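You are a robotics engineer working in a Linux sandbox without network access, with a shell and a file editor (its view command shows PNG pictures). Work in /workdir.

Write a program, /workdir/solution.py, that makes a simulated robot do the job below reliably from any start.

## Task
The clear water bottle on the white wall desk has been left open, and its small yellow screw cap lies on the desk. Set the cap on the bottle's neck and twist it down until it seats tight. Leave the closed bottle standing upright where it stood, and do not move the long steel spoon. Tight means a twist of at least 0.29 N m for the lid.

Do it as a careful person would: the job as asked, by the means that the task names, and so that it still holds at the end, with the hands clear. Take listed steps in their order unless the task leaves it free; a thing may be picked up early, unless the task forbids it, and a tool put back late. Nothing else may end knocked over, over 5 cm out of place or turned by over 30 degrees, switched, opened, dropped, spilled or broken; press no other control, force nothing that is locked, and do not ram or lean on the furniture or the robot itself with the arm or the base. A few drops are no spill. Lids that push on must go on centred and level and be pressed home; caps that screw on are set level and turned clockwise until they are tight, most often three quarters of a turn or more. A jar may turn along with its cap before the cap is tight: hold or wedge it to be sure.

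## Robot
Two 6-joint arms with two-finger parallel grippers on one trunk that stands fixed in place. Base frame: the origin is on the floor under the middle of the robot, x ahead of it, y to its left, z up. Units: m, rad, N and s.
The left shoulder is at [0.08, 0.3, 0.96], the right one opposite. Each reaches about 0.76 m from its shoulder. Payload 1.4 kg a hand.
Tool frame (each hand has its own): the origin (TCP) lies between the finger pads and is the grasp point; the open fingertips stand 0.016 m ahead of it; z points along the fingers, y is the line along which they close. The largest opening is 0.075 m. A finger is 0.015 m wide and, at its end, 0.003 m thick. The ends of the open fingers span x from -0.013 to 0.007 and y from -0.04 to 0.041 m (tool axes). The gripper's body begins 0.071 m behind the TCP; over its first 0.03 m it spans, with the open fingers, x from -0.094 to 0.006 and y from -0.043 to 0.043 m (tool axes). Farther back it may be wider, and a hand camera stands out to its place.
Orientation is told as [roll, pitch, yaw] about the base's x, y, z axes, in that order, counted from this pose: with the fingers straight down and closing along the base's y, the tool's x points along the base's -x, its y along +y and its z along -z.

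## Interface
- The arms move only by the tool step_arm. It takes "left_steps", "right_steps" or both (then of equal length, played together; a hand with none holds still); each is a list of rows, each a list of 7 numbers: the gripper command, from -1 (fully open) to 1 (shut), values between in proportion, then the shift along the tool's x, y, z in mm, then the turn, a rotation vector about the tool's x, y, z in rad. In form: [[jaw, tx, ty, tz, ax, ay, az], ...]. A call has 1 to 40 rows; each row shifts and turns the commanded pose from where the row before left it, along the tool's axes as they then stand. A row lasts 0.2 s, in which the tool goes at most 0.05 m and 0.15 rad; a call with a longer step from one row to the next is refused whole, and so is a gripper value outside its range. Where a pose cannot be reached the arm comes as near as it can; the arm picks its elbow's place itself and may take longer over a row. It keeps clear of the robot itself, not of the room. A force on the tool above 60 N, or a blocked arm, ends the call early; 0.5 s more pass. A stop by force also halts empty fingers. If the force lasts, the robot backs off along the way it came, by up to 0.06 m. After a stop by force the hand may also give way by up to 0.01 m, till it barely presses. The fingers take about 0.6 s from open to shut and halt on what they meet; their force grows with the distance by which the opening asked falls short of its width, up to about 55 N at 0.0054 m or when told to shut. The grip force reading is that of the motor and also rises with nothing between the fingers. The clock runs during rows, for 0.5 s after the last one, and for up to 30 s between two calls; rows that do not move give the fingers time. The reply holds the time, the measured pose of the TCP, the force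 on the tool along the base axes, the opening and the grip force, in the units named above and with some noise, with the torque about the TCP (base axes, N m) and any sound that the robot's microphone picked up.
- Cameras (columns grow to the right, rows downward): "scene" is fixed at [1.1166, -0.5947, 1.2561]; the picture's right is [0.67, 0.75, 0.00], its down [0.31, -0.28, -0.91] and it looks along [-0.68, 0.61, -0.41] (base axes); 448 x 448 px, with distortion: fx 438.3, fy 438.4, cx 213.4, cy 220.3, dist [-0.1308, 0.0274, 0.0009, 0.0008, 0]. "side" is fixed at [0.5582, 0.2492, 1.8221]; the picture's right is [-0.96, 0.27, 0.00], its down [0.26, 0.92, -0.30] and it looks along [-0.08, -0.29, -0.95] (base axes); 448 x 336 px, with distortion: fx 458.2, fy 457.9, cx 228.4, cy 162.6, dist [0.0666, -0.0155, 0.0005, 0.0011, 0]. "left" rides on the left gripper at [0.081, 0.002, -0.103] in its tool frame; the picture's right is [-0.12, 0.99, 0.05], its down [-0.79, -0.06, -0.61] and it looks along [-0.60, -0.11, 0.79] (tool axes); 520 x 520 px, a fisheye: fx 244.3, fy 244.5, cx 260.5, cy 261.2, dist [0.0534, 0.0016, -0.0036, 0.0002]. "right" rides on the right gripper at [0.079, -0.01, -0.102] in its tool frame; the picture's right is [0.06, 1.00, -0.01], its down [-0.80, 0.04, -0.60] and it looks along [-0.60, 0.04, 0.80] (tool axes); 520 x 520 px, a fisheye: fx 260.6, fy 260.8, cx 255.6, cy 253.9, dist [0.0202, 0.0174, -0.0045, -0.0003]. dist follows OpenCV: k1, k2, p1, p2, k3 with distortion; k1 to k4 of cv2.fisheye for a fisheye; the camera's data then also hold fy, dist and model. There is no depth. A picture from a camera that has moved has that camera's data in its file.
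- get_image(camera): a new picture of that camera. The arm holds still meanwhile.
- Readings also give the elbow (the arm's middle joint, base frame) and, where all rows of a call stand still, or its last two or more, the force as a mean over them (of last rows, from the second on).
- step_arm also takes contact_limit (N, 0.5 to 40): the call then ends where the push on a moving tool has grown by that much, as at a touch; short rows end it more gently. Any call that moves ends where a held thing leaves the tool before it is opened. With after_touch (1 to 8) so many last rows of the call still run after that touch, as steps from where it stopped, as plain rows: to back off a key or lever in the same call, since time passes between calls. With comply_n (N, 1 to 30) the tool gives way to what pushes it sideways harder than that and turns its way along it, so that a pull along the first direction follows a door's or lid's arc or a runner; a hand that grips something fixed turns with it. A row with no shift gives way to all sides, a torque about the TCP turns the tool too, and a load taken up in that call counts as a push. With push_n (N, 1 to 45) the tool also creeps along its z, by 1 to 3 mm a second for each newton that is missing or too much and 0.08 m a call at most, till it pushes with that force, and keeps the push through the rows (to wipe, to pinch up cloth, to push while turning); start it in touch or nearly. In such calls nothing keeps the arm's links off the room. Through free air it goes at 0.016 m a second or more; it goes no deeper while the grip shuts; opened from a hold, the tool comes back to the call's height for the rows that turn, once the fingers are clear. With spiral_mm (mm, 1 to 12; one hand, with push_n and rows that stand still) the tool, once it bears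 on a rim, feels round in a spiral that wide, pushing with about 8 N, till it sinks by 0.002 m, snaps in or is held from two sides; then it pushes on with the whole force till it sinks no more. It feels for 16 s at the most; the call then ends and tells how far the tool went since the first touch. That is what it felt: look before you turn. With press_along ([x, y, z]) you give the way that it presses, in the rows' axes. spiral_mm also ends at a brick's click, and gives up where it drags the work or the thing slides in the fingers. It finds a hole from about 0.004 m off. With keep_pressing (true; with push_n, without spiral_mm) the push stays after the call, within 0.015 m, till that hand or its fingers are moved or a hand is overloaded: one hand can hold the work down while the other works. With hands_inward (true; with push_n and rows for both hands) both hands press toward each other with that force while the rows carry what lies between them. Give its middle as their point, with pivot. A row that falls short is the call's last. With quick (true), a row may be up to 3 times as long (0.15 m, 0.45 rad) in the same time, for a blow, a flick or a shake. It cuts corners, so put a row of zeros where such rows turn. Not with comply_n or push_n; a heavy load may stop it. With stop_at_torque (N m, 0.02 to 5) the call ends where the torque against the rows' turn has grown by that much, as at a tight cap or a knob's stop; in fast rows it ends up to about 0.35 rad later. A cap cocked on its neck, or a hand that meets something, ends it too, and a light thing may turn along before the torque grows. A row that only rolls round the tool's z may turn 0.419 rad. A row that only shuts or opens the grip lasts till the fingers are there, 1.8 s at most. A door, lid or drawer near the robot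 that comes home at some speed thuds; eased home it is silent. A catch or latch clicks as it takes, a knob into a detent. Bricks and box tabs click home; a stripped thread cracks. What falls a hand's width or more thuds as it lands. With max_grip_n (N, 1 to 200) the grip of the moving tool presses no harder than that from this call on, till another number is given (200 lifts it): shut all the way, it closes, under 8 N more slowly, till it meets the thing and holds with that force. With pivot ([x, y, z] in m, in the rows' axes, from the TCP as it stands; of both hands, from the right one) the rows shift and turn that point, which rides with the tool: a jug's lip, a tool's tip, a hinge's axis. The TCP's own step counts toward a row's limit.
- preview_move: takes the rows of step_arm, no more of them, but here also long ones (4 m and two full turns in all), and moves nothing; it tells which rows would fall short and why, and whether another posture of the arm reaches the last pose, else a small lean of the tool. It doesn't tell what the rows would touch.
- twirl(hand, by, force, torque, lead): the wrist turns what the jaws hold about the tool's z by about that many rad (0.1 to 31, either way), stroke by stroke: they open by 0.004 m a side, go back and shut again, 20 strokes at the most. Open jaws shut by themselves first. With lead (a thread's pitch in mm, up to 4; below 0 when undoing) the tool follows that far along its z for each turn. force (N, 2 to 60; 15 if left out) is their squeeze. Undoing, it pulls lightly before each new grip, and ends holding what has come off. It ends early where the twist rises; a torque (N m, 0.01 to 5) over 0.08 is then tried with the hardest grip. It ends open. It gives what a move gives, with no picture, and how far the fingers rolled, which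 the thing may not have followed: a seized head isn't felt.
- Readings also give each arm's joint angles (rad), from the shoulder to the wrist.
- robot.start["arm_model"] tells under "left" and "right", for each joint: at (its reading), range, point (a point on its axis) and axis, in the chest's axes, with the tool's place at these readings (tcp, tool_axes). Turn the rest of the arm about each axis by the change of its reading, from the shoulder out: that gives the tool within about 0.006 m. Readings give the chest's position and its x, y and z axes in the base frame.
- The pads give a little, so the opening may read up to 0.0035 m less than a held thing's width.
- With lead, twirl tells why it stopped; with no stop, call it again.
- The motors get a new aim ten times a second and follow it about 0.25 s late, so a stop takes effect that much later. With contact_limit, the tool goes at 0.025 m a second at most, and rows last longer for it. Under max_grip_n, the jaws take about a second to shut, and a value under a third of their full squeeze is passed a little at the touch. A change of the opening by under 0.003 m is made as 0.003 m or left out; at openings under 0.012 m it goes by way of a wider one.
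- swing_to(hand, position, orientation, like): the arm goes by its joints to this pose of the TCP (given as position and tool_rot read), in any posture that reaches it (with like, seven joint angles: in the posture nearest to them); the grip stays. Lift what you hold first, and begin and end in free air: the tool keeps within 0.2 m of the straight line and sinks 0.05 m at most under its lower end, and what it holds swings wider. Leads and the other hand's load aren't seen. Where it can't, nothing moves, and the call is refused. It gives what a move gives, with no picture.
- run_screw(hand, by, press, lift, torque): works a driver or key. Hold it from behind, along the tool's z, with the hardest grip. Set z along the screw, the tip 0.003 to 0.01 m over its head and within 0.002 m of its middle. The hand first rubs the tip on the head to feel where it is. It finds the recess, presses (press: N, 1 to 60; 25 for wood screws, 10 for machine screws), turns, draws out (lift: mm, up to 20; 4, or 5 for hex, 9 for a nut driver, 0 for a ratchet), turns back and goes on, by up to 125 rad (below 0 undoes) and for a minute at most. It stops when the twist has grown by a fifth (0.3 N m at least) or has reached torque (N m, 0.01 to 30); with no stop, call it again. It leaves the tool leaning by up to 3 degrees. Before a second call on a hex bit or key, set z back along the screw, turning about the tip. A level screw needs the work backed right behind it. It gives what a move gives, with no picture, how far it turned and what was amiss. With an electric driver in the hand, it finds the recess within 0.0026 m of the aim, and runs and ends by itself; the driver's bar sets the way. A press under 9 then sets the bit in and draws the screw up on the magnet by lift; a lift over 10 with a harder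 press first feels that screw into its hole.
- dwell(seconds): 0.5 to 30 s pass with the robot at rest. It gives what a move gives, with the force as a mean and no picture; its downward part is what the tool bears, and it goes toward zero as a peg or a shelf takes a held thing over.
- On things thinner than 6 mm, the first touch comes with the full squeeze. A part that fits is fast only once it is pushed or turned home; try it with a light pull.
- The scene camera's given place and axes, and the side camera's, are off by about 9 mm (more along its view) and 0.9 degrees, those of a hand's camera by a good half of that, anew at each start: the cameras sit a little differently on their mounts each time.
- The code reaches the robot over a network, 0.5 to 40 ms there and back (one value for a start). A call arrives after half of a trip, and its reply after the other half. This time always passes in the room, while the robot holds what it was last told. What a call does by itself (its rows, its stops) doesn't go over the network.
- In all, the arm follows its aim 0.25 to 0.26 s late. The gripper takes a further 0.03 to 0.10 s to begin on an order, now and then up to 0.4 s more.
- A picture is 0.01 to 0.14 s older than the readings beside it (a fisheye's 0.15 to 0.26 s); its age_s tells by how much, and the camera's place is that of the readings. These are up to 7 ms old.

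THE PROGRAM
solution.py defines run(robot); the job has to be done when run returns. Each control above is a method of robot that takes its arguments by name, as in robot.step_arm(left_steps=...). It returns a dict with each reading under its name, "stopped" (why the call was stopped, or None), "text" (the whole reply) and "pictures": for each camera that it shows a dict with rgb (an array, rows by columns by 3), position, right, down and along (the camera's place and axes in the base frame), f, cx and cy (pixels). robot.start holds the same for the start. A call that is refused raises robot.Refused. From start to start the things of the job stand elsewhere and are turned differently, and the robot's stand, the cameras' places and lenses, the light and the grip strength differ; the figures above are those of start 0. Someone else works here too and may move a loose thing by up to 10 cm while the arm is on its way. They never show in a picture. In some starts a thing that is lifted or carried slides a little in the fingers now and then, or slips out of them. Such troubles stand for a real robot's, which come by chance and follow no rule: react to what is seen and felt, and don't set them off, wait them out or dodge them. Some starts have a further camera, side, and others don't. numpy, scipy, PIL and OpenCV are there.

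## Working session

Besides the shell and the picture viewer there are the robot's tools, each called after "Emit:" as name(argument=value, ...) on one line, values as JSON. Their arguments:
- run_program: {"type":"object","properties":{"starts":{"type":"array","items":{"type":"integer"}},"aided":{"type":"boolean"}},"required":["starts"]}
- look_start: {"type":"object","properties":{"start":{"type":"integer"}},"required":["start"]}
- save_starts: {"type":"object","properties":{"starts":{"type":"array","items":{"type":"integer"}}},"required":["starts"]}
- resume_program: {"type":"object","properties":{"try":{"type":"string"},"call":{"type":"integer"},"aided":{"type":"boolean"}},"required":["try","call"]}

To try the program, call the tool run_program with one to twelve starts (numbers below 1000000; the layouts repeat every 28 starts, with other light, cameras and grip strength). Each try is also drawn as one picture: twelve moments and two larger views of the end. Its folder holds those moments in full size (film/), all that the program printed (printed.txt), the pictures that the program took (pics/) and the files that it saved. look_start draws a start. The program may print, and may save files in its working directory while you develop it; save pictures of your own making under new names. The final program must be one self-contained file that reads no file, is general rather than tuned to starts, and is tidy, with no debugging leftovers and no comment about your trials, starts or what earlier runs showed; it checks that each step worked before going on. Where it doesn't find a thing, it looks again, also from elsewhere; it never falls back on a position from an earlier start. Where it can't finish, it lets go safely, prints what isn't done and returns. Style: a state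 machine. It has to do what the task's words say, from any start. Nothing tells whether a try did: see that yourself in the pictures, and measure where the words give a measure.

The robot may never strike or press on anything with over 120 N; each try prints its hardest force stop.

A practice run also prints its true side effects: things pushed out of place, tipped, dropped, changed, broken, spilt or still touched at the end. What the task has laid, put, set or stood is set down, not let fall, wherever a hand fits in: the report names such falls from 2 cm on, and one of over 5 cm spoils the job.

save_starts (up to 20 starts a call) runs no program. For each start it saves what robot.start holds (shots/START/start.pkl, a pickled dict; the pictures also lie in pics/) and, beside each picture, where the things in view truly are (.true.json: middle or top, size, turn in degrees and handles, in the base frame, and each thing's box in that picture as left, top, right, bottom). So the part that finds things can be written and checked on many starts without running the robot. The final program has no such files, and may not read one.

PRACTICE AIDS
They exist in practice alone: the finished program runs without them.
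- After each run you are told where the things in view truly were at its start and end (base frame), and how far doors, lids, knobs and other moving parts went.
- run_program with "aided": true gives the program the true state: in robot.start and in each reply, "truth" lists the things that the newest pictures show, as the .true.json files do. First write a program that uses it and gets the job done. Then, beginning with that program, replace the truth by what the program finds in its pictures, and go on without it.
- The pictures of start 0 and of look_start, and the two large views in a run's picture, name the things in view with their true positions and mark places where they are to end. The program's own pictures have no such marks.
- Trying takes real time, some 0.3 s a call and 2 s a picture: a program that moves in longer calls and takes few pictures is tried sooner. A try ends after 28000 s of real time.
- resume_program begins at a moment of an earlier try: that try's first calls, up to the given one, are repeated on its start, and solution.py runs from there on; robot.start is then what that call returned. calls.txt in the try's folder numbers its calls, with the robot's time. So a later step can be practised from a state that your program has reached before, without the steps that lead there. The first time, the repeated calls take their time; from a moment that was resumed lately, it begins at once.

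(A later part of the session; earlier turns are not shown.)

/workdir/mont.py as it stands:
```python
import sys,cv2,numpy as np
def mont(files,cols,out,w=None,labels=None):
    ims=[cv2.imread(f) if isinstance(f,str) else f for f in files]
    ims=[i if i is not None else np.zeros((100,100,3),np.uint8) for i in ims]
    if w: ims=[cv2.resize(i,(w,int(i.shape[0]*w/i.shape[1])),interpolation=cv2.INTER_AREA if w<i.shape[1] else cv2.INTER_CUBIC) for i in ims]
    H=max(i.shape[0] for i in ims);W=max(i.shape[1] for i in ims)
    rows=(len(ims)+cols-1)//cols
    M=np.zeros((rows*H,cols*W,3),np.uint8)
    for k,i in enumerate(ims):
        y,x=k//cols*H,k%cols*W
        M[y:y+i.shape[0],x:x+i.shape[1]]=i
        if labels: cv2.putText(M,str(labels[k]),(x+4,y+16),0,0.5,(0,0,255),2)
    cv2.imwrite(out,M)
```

View /workdir/m1.png

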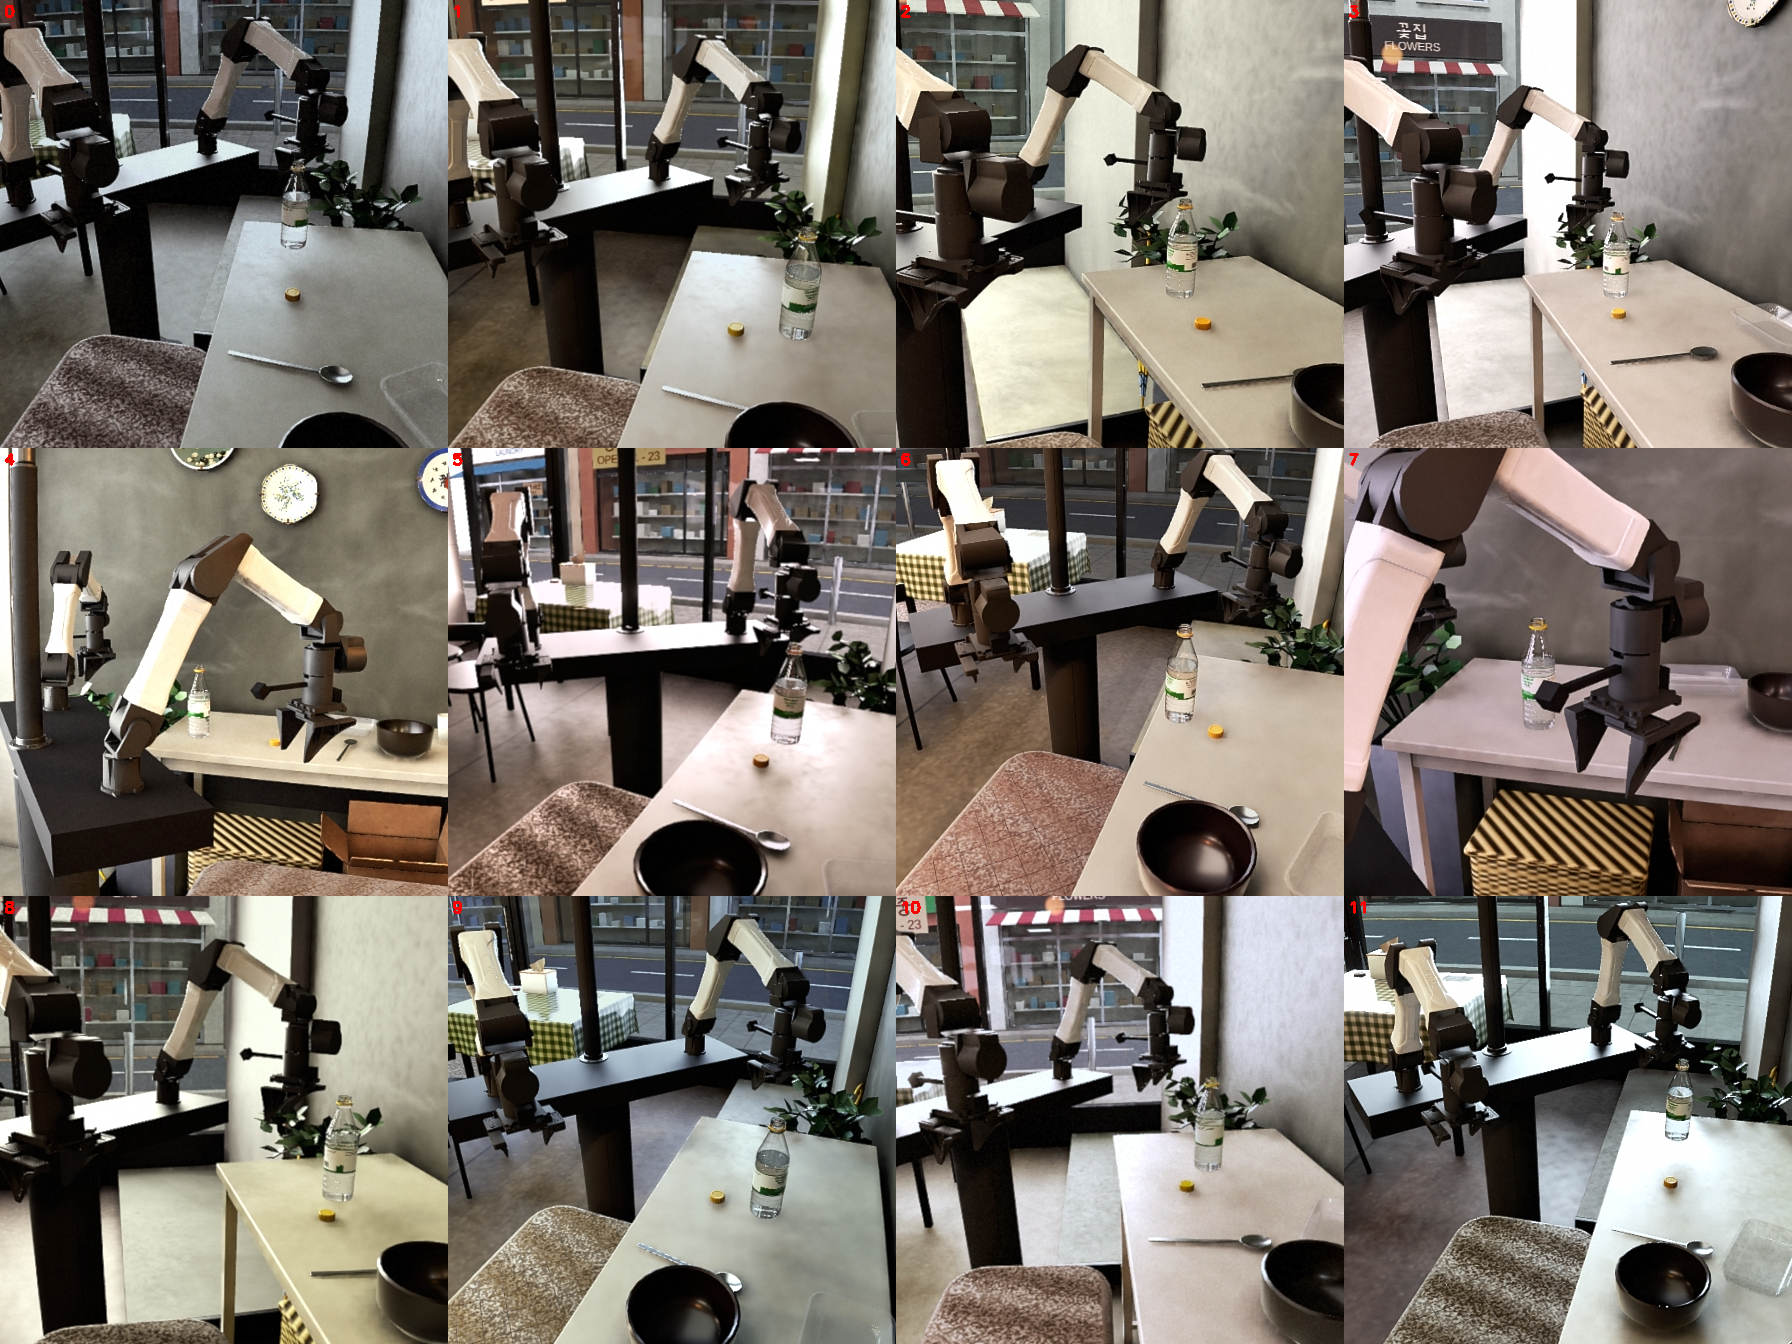

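View /workdir/m2.png

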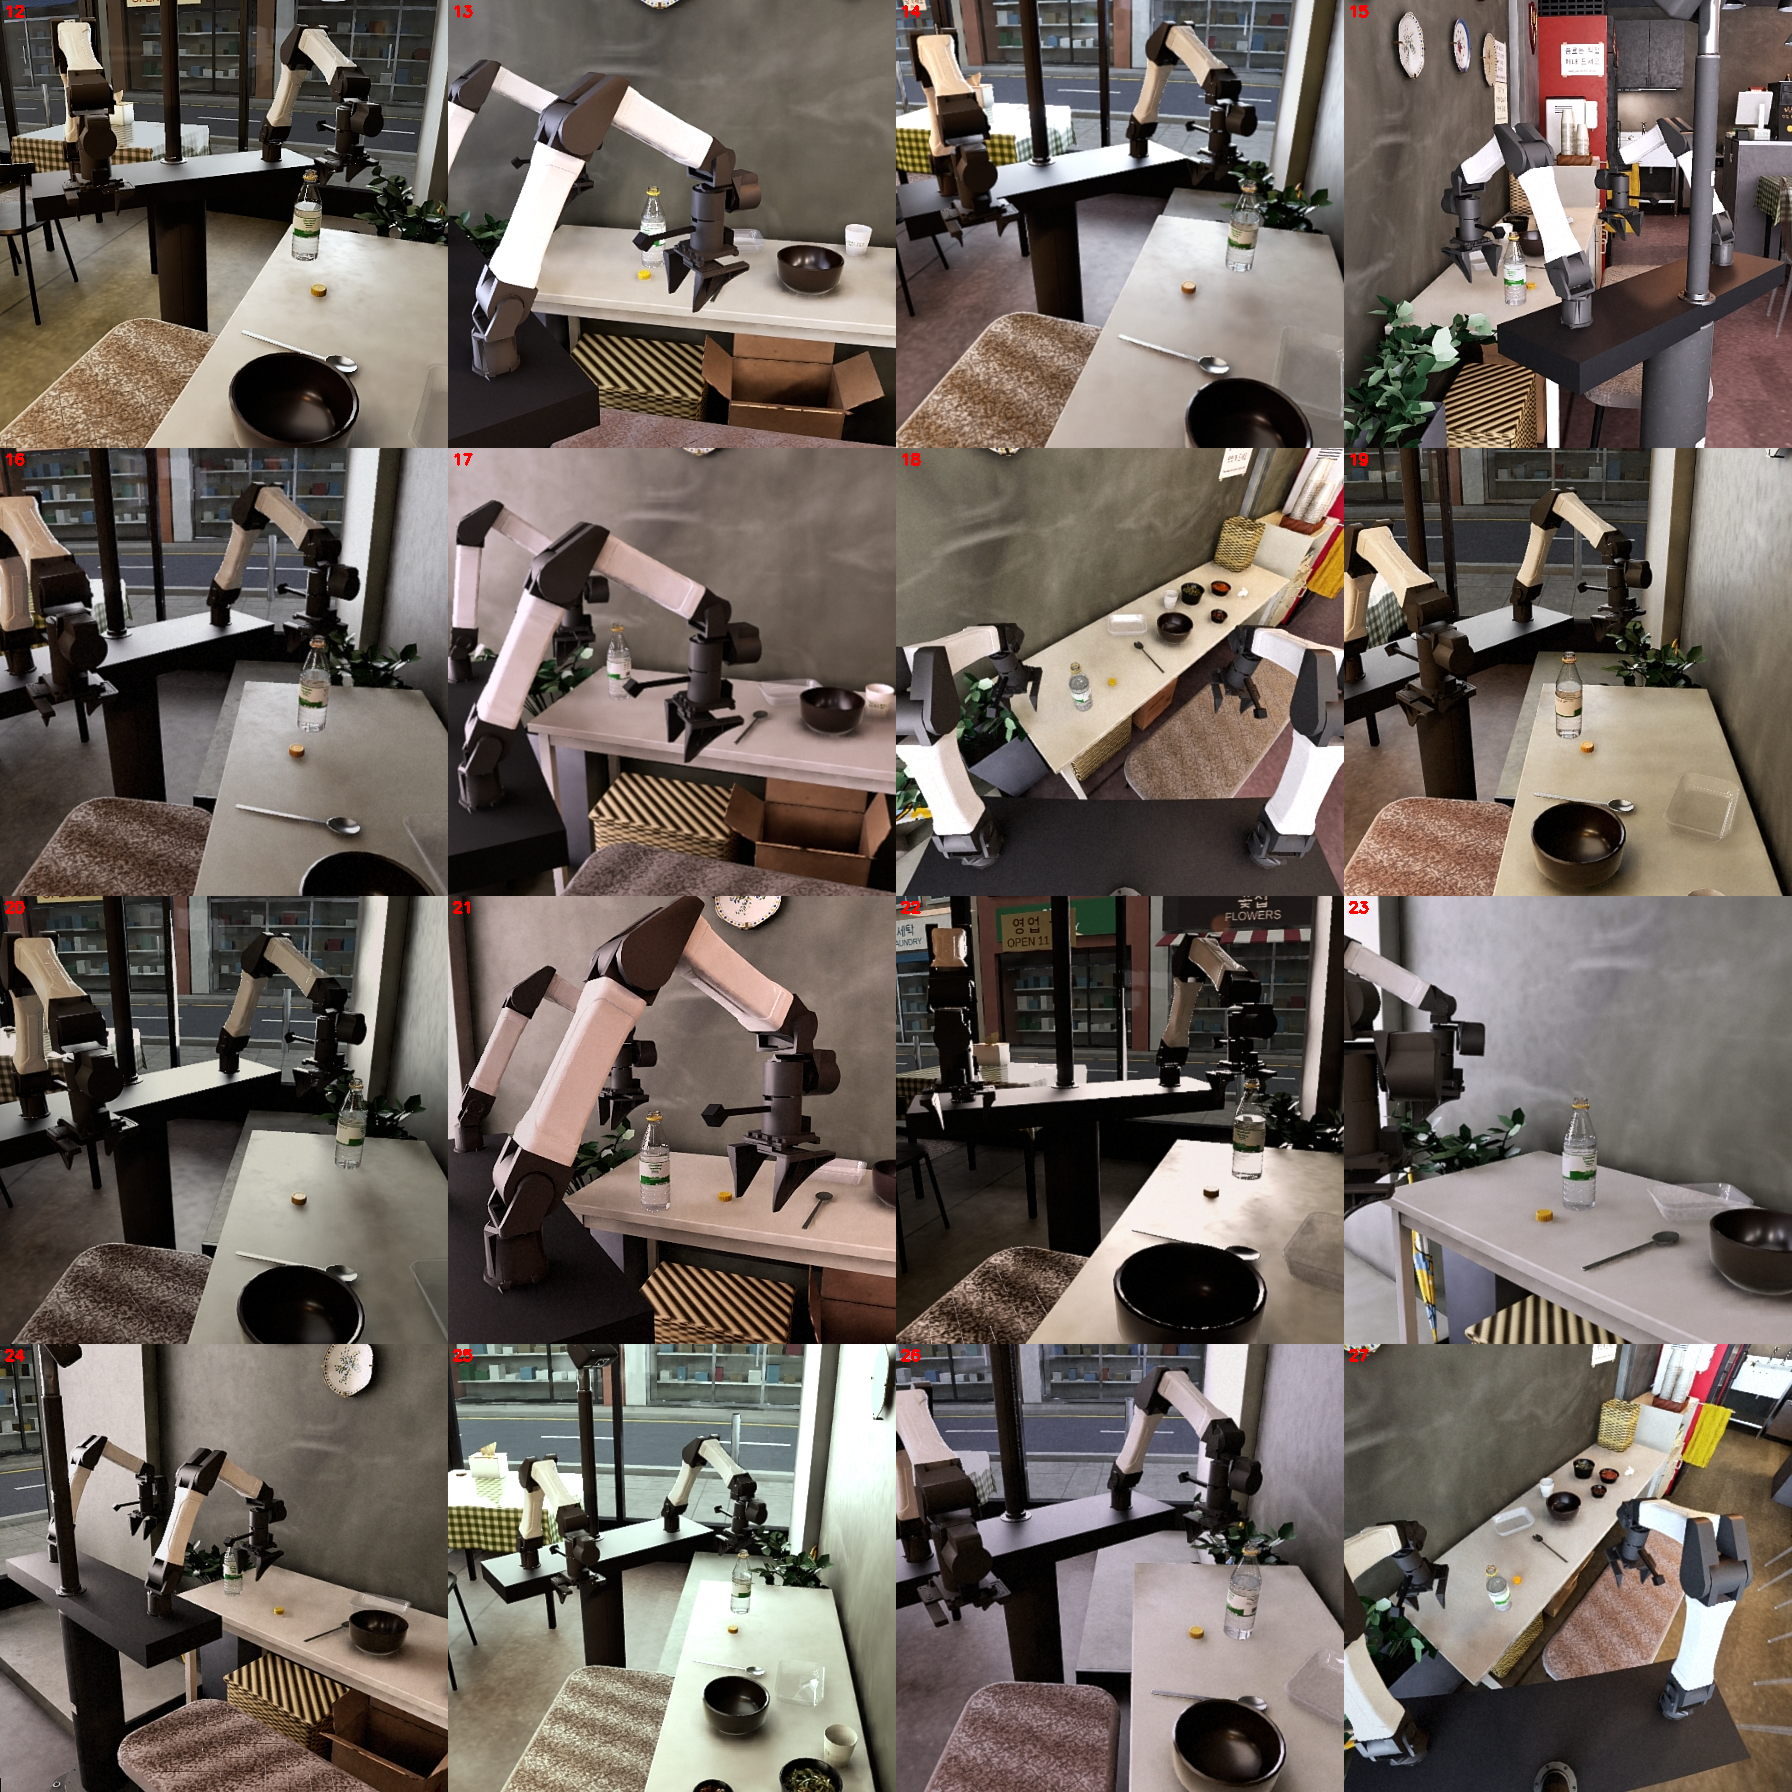

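```bash
cd /workdir; python3 -c "
from mont import mont
mont([f'shots/{s}/pics/000_side.png' for s in range(28)],5,'m1.png',w=360,labels=list(range(28)))
mont([f'shots/{s}/pics/000_left.png' for s in [0,1,2,4,7,11,17,21,24]],3,'m2.png',labels=[0,1,2,4,7,11,17,21,24])
"
python3 -c "
import pickle
for s in range(40):
    d=pickle.load(open(f'shots/{s}/start.pkl','rb'))
    print(s,d['left_position'],d['right_position'],d['chest position'],[(c,p['rgb'].shape[:2],round(p['f'])) for c,p in d['pictures'].items()], d['pictures']['side']['position'].round(2))
"
```

```text
0 [0.3987, 0.3034, 0.8867] [0.3979, -0.2998, 0.8855] [-0.0001, 0.0, 0.9598] [('scene', (448, 448), 438), ('right', (520, 520), 261), ('left', (520, 520), 244), ('side', (336, 448), 458)] [0.56 0.25 1.82]
1 [0.3979, 0.2985, 0.885] [0.3977, -0.2995, 0.8844] [-0.0001, 0.0001, 0.9601] [('scene', (448, 448), 455), ('right', (520, 520), 232), ('left', (520, 520), 259), ('side', (336, 448), 467)] [0.7  0.06 1.81]
2 [0.3974, 0.3027, 0.8863] [0.3976, -0.3002, 0.8852] [-0.0002, -0.0001, 0.9601] [('scene', (448, 448), 513), ('right', (520, 520), 248), ('left', (520, 520), 244), ('side', (336, 448), 459)] [0.53 0.2  1.83]
3 [0.3982, 0.3031, 0.8856] [0.3988, -0.3015, 0.8846] [-0.0, -0.0001, 0.96] [('scene', (448, 448), 430), ('right', (520, 520), 264), ('left', (520, 520), 242), ('side', (336, 448), 454)] [0.55 0.21 1.81]
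4 [0.2036, 0.6233, 0.8902] [0.3965, -0.3007, 0.8838] [-0.0002, 0.0, 0.96] [('scene', (448, 448), 547), ('right', (520, 520), 243), ('left', (520, 520), 255), ('side', (336, 448), 467)] [0.41 0.32 1.96]
5 [0.3062, 0.3016, 0.8851] [0.3977, -0.3028, 0.8843] [-0.0, -0.0001, 0.9601] [('scene', (448, 448), 441), ('right', (520, 520), 258), ('left', (520, 520), 256), ('side', (336, 448), 458)] [0.42 0.15 2.21]
6 [0.3984, 0.3029, 0.8853] [0.3978, -0.3033, 0.8844] [0.0002, -0.0001, 0.9601] [('scene', (448, 448), 438), ('right', (520, 520), 253), ('left', (520, 520), 240), ('side', (336, 448), 454)] [0.55 0.11 1.83]
7 [0.3968, 0.2992, 0.8851] [0.3976, -0.3003, 0.8846] [-0.0001, -0.0, 0.9602] [('scene', (448, 448), 553), ('right', (520, 520), 261), ('left', (520, 520), 266), ('side', (336, 448), 445)] [0.66 0.1  1.83]
8 [0.3972, 0.3009, 0.8862] [0.3972, -0.2999, 0.8855] [0.0001, -0.0, 0.96] [('scene', (448, 448), 515), ('right', (520, 520), 265), ('left', (520, 520), 249), ('side', (336, 448), 458)] [0.56 0.25 1.82]
9 [0.3967, 0.3014, 0.8846] [0.3958, -0.3032, 0.884] [0.0, -0.0002, 0.9601] [('scene', (448, 448), 422), ('right', (520, 520), 269), ('left', (520, 520), 251), ('side', (336, 448), 463)] [0.67 0.06 1.79]
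10 [0.3967, 0.2972, 0.885] [0.3962, -0.2973, 0.8842] [0.0, 0.0002, 0.9598] [('scene', (448, 448), 434), ('right', (520, 520), 242), ('left', (520, 520), 243), ('side', (336, 448), 445)] [0.65 0.11 1.84]
11 [0.3081, 0.3013, 0.8855] [0.3982, -0.3029, 0.8843] [0.0, 0.0, 0.96] [('scene', (448, 448), 564), ('right', (520, 520), 234), ('left', (520, 520), 269), ('side', (336, 448), 467)] [0.51 0.24 1.84]
12 [0.3976, 0.2995, 0.8856] [0.3966, -0.301, 0.8847] [0.0001, -0.0003, 0.9601] [('scene', (448, 448), 430), ('right', (520, 520), 245), ('left', (520, 520), 244), ('side', (336, 448), 440)] [0.15 0.11 1.78]
13 [0.398, 0.3029, 0.8855] [0.3972, -0.3021, 0.884] [-0.0001, -0.0002, 0.9599] [('scene', (448, 448), 553), ('right', (520, 520), 271), ('left', (520, 520), 256), ('side', (336, 448), 440)] [0.61 0.14 1.78]
14 [0.3931, 0.3002, 0.8873] [0.3964, -0.3017, 0.8841] [0.0, 0.0, 0.9599] [('scene', (448, 448), 418), ('right', (520, 520), 236), ('left', (520, 520), 249), ('side', (336, 448), 449)] [0.54 0.24 1.82]
15 [0.398, 0.2987, 0.8857] [0.3981, -0.3028, 0.8842] [-0.0, 0.0, 0.96] [('scene', (448, 448), 536), ('right', (520, 520), 257), ('left', (520, 520), 263), ('side', (336, 448), 449)] [0.46 0.11 2.16]
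16 [0.3977, 0.3006, 0.8847] [0.399, -0.3012, 0.8843] [-0.0, -0.0001, 0.96] [('scene', (448, 448), 441), ('right', (520, 520), 277), ('left', (520, 520), 263), ('side', (336, 448), 454)] [0.51 0.22 1.82]
17 [0.3069, 0.2999, 0.8847] [0.3974, -0.2999, 0.8843] [0.0001, 0.0, 0.96] [('scene', (448, 448), 547), ('right', (520, 520), 251), ('left', (520, 520), 253), ('side', (336, 448), 445)] [0.57 0.28 2.16]
18 [0.3973, 0.3034, 0.8849] [0.3977, -0.3025, 0.8842] [-0.0001, -0.0001, 0.96] [('scene', (448, 448), 246), ('right', (520, 520), 256), ('left', (520, 520), 241), ('side', (336, 448), 458)] [0.57 0.11 2.19]
19 [0.3999, 0.3029, 0.8972] [0.398, -0.3029, 0.8843] [-0.0001, 0.0001, 0.96] [('scene', (448, 448), 542), ('right', (520, 520), 262), ('left', (520, 520), 242), ('side', (336, 448), 398)] [ 0.53 -0.05  1.84]
20 [0.3967, 0.3008, 0.8839] [0.3965, -0.2985, 0.884] [0.0, -0.0001, 0.9599] [('scene', (448, 448), 435), ('right', (520, 520), 238), ('left', (520, 520), 261), ('side', (336, 448), 415)] [0.56 0.18 1.82]
21 [0.3979, 0.2977, 0.8855] [0.3985, -0.2994, 0.8841] [-0.0, -0.0001, 0.9598] [('scene', (448, 448), 439), ('right', (520, 520), 247), ('left', (520, 520), 255), ('side', (336, 448), 467)] [ 0.18 -0.1   1.79]
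22 [0.3962, 0.2983, 0.8861] [0.3971, -0.3029, 0.8842] [0.0001, -0.0002, 0.9599] [('scene', (448, 448), 445), ('right', (520, 520), 236), ('left', (520, 520), 240), ('side', (336, 448), 458)] [0.61 0.19 2.17]
23 [0.3987, 0.3009, 0.8849] [0.3972, -0.3008, 0.8844] [-0.0002, 0.0001, 0.96] [('scene', (448, 448), 542), ('right', (520, 520), 274), ('left', (520, 520), 242), ('side', (336, 448), 449)] [0.75 0.2  1.81]
24 [0.3974, 0.3007, 0.8851] [0.3963, -0.2976, 0.8843] [-0.0, 0.0001, 0.9601] [('scene', (448, 448), 526), ('right', (520, 520), 247), ('left', (520, 520), 245), ('side', (336, 448), 445)] [ 0.58 -0.13  1.92]
25 [0.3989, 0.3009, 0.8848] [0.3956, -0.3033, 0.8846] [-0.0001, -0.0001, 0.9599] [('scene', (448, 448), 547), ('right', (520, 520), 258), ('left', (520, 520), 247), ('side', (336, 448), 445)] [0.62 0.12 2.22]
26 [0.3975, 0.2996, 0.885] [0.3974, -0.302, 0.8837] [0.0001, 0.0001, 0.96] [('scene', (448, 448), 439), ('right', (520, 520), 259), ('left', (520, 520), 244), ('side', (336, 448), 449)] [0.52 0.18 2.17]
27 [0.3994, 0.303, 0.8864] [0.399, -0.3, 0.886] [0.0001, -0.0, 0.9598] [('scene', (448, 448), 236), ('right', (520, 520), 249), ('left', (520, 520), 260), ('side', (336, 448), 458)] [0.36 0.04 2.17]
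28 [0.3986, 0.3032, 0.8867] [0.3978, -0.2998, 0.8855] [0.0001, -0.0, 0.9601] [('scene', (448, 448), 409), ('right', (520, 520), 257), ('left', (520, 520), 266), ('side', (336, 448), 445)] [0.46 0.19 1.84]
29 [0.3978, 0.3026, 0.8854] [0.3976, -0.3022, 0.8843] [-0.0002, 0.0, 0.96] [('scene', (448, 448), 455), ('right', (520, 520), 253), ('left', (520, 520), 244), ('side', (336, 448), 458)] [0.63 0.12 1.82]
30 [0.3973, 0.3006, 0.8863] [0.3976, -0.2999, 0.8855] [-0.0, 0.0, 0.9601] [('scene', (448, 448), 516), ('right', (520, 520), 238), ('left', (520, 520), 275), ('side', (336, 448), 458)] [0.56 0.21 2.19]
31 [0.398, 0.3005, 0.8871] [0.3992, -0.2997, 0.886] [0.0, 0.0001, 0.9599] [('scene', (448, 448), 430), ('right', (520, 520), 253), ('left', (520, 520), 268), ('side', (336, 448), 449)] [0.55 0.13 2.18]
32 [0.2053, 0.6222, 0.891] [0.397, -0.2997, 0.8852] [-0.0, 0.0, 0.9598] [('scene', (448, 448), 463), ('right', (520, 520), 269), ('left', (520, 520), 251), ('side', (336, 448), 467)] [-0.01  0.1   1.91]
33 [0.3056, 0.2984, 0.8851] [0.3977, -0.2978, 0.8844] [0.0001, 0.0, 0.9598] [('scene', (448, 448), 412), ('right', (520, 520), 239), ('left', (520, 520), 254), ('side', (336, 448), 449)] [0.49 0.16 1.86]
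34 [0.3987, 0.3001, 0.8853] [0.3983, -0.3032, 0.8844] [0.0, -0.0, 0.9601] [('scene', (448, 448), 564), ('right', (520, 520), 249), ('left', (520, 520), 251), ('side', (336, 448), 454)] [ 0.26 -0.03  1.82]
35 [0.3967, 0.3023, 0.8846] [0.3974, -0.3026, 0.8839] [-0.0, -0.0001, 0.9601] [('scene', (448, 448), 553), ('right', (520, 520), 258), ('left', (520, 520), 258), ('side', (336, 448), 463)] [0.59 0.14 1.84]
36 [0.3971, 0.3012, 0.8852] [0.3965, -0.3032, 0.8843] [-0.0, 0.0001, 0.96] [('scene', (448, 448), 434), ('right', (520, 520), 262), ('left', (520, 520), 241), ('side', (336, 448), 463)] [0.53 0.24 1.83]
37 [0.3968, 0.2983, 0.885] [0.393, -0.2997, 0.8843] [-0.0002, -0.0002, 0.9601] [('scene', (448, 448), 470), ('right', (520, 520), 266), ('left', (520, 520), 270), ('side', (336, 448), 449)] [0.67 0.11 2.14]
38 [0.3961, 0.3031, 0.8847] [0.3964, -0.3027, 0.8842] [-0.0001, -0.0, 0.9599] [('scene', (448, 448), 436), ('right', (520, 520), 253), ('left', (520, 520), 270), ('side', (336, 448), 445)] [0.63 0.19 1.83]
39 [0.308, 0.3012, 0.8854] [0.3978, -0.3031, 0.8842] [-0.0002, -0.0001, 0.96] [('scene', (448, 448), 506), ('right', (520, 520), 265), ('left', (520, 520), 255), ('side', (336, 448), 445)] [0.45 0.3  1.83]
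```

View /workdir/m1.png

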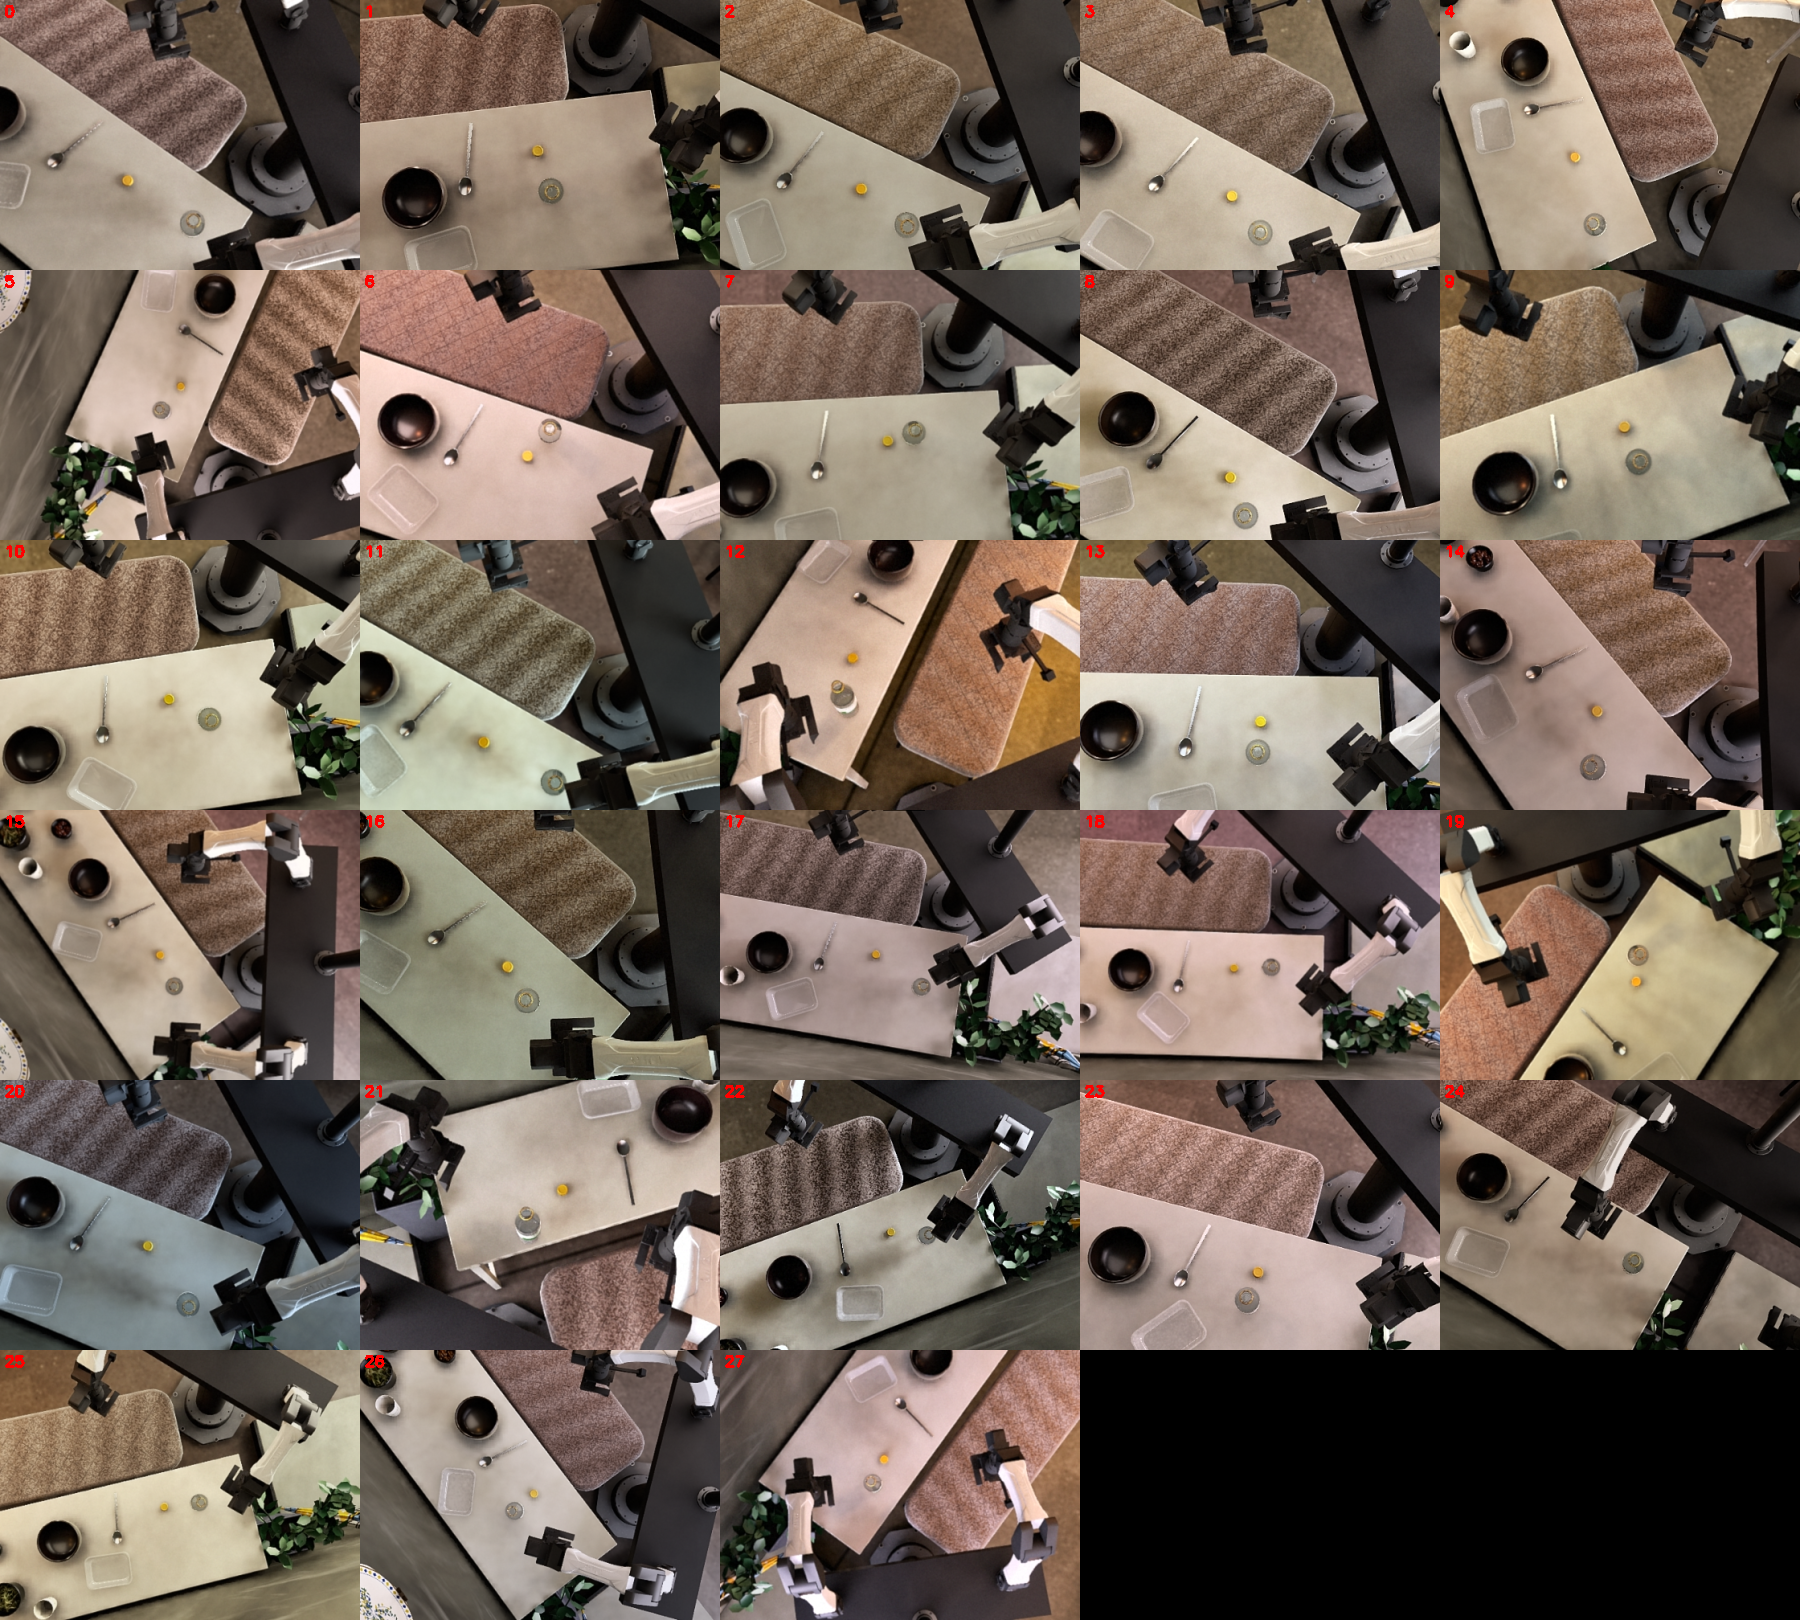

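View /workdir/m2.png

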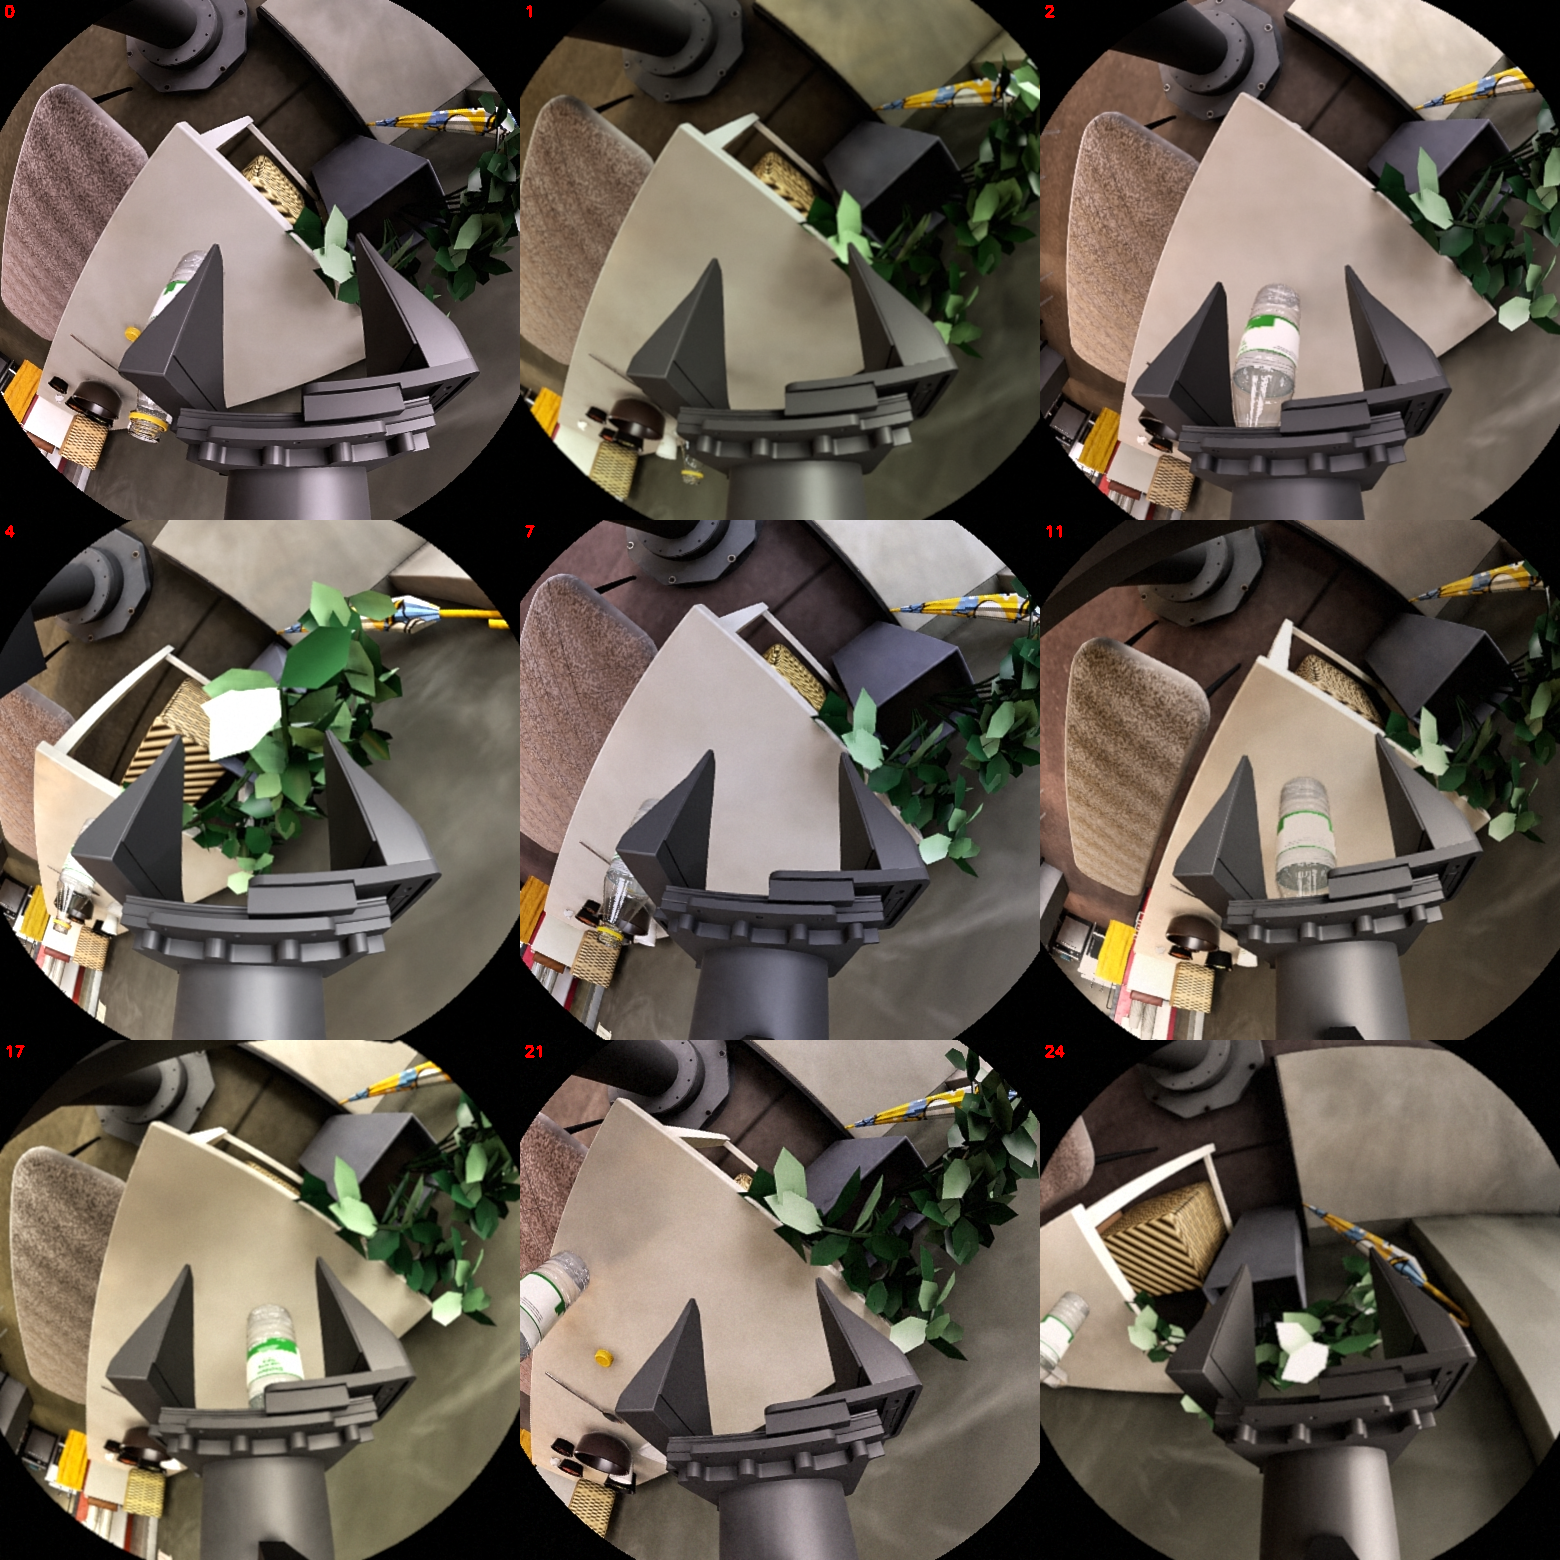

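```bash
cd /workdir; mkdir -p dev; cat > dev/util.py <<'E'
import pickle,json,glob,os,numpy as np,cv2,sys
sys.path.insert(0,'/workdir')
from mont import mont
def load(s):
    d=pickle.load(open(f'/workdir/shots/{s}/start.pkl','rb'))
    T={}
    for f in glob.glob(f'/workdir/shots/{s}/pics/*.true.json'):
        for t in json.load(open(f))['things']: T[t['name']]=t
    return d,T
def project(p,X):
    X=np.asarray(X,float); R=np.array([p['right'],p['down'],p['along']])
    c=(X-np.array(p['position']))@R.T; k=p['dist']
    if p['model']=='fisheye':
        r=np.hypot(c[...,0],c[...,1])+1e-12; t=np.arctan2(r,c[...,2]); t2=t*t
        td=t*(1+t2*(k[0]+t2*(k[1]+t2*(k[2]+t2*k[3]))))
        x,y=c[...,0]*td/r,c[...,1]*td/r
    else:
        z=np.maximum(c[...,2],1e-3); a,b=c[...,0]/z,c[...,1]/z; r2=a*a+b*b
        g=1+r2*(k[0]+r2*(k[1]+r2*k[4]))
        x=a*g+2*k[2]*a*b+k[3]*(r2+2*a*a); y=b*g+k[2]*(r2+2*b*b)+2*k[3]*a*b
        x=np.where(r2>2,1e3,x)
    return np.stack([p['f']*x+p['cx'],p['fy']*y+p['cy']],-1)
E
cat > dev/topview.py <<'E'
from util import *
ims=[]
for s in range(28):
    d,T=load(s); z=T['water bottle']['foot_top_z'][0]
    res=0.003
    xs=np.arange(1.0,0.0,-res); ys=np.arange(0.7,-0.5,-res)
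    X,Y=np.meshgrid(xs,ys,indexing='ij')
    P=np.stack([X,Y,X*0+z],-1)
    p=d['pictures']['side']; uv=project(p,P).astype(np.float32)
    im=cv2.remap(p['rgb'][...,::-1],uv[...,0],uv[...,1],cv2.INTER_LINEAR).copy()
    px=lambda x,y:(int((0.7-y)/res),int((1.0-x)/res))
    cv2.circle(im,px(0.06,0.3),int(0.41/res),(255,0,0),1); cv2.circle(im,px(0.06,-0.3),int(0.41/res),(0,0,255),1)
    cv2.circle(im,px(0.06,0.3),int(0.63/res),(255,128,0),1); cv2.circle(im,px(0.06,-0.3),int(0.63/res),(0,128,255),1); cv2.circle(im,px(0.06,-0.3),int(0.73/res),(0,200,255),1)
    cv2.circle(im,px(*T['water bottle']['centre'][:2]),11,(0,255,0),1)
    ims.append(im)
mont(ims,5,'/workdir/m1.png',labels=list(range(28)))
E
cd dev; python3 topview.py
```

```text
(no output)
```

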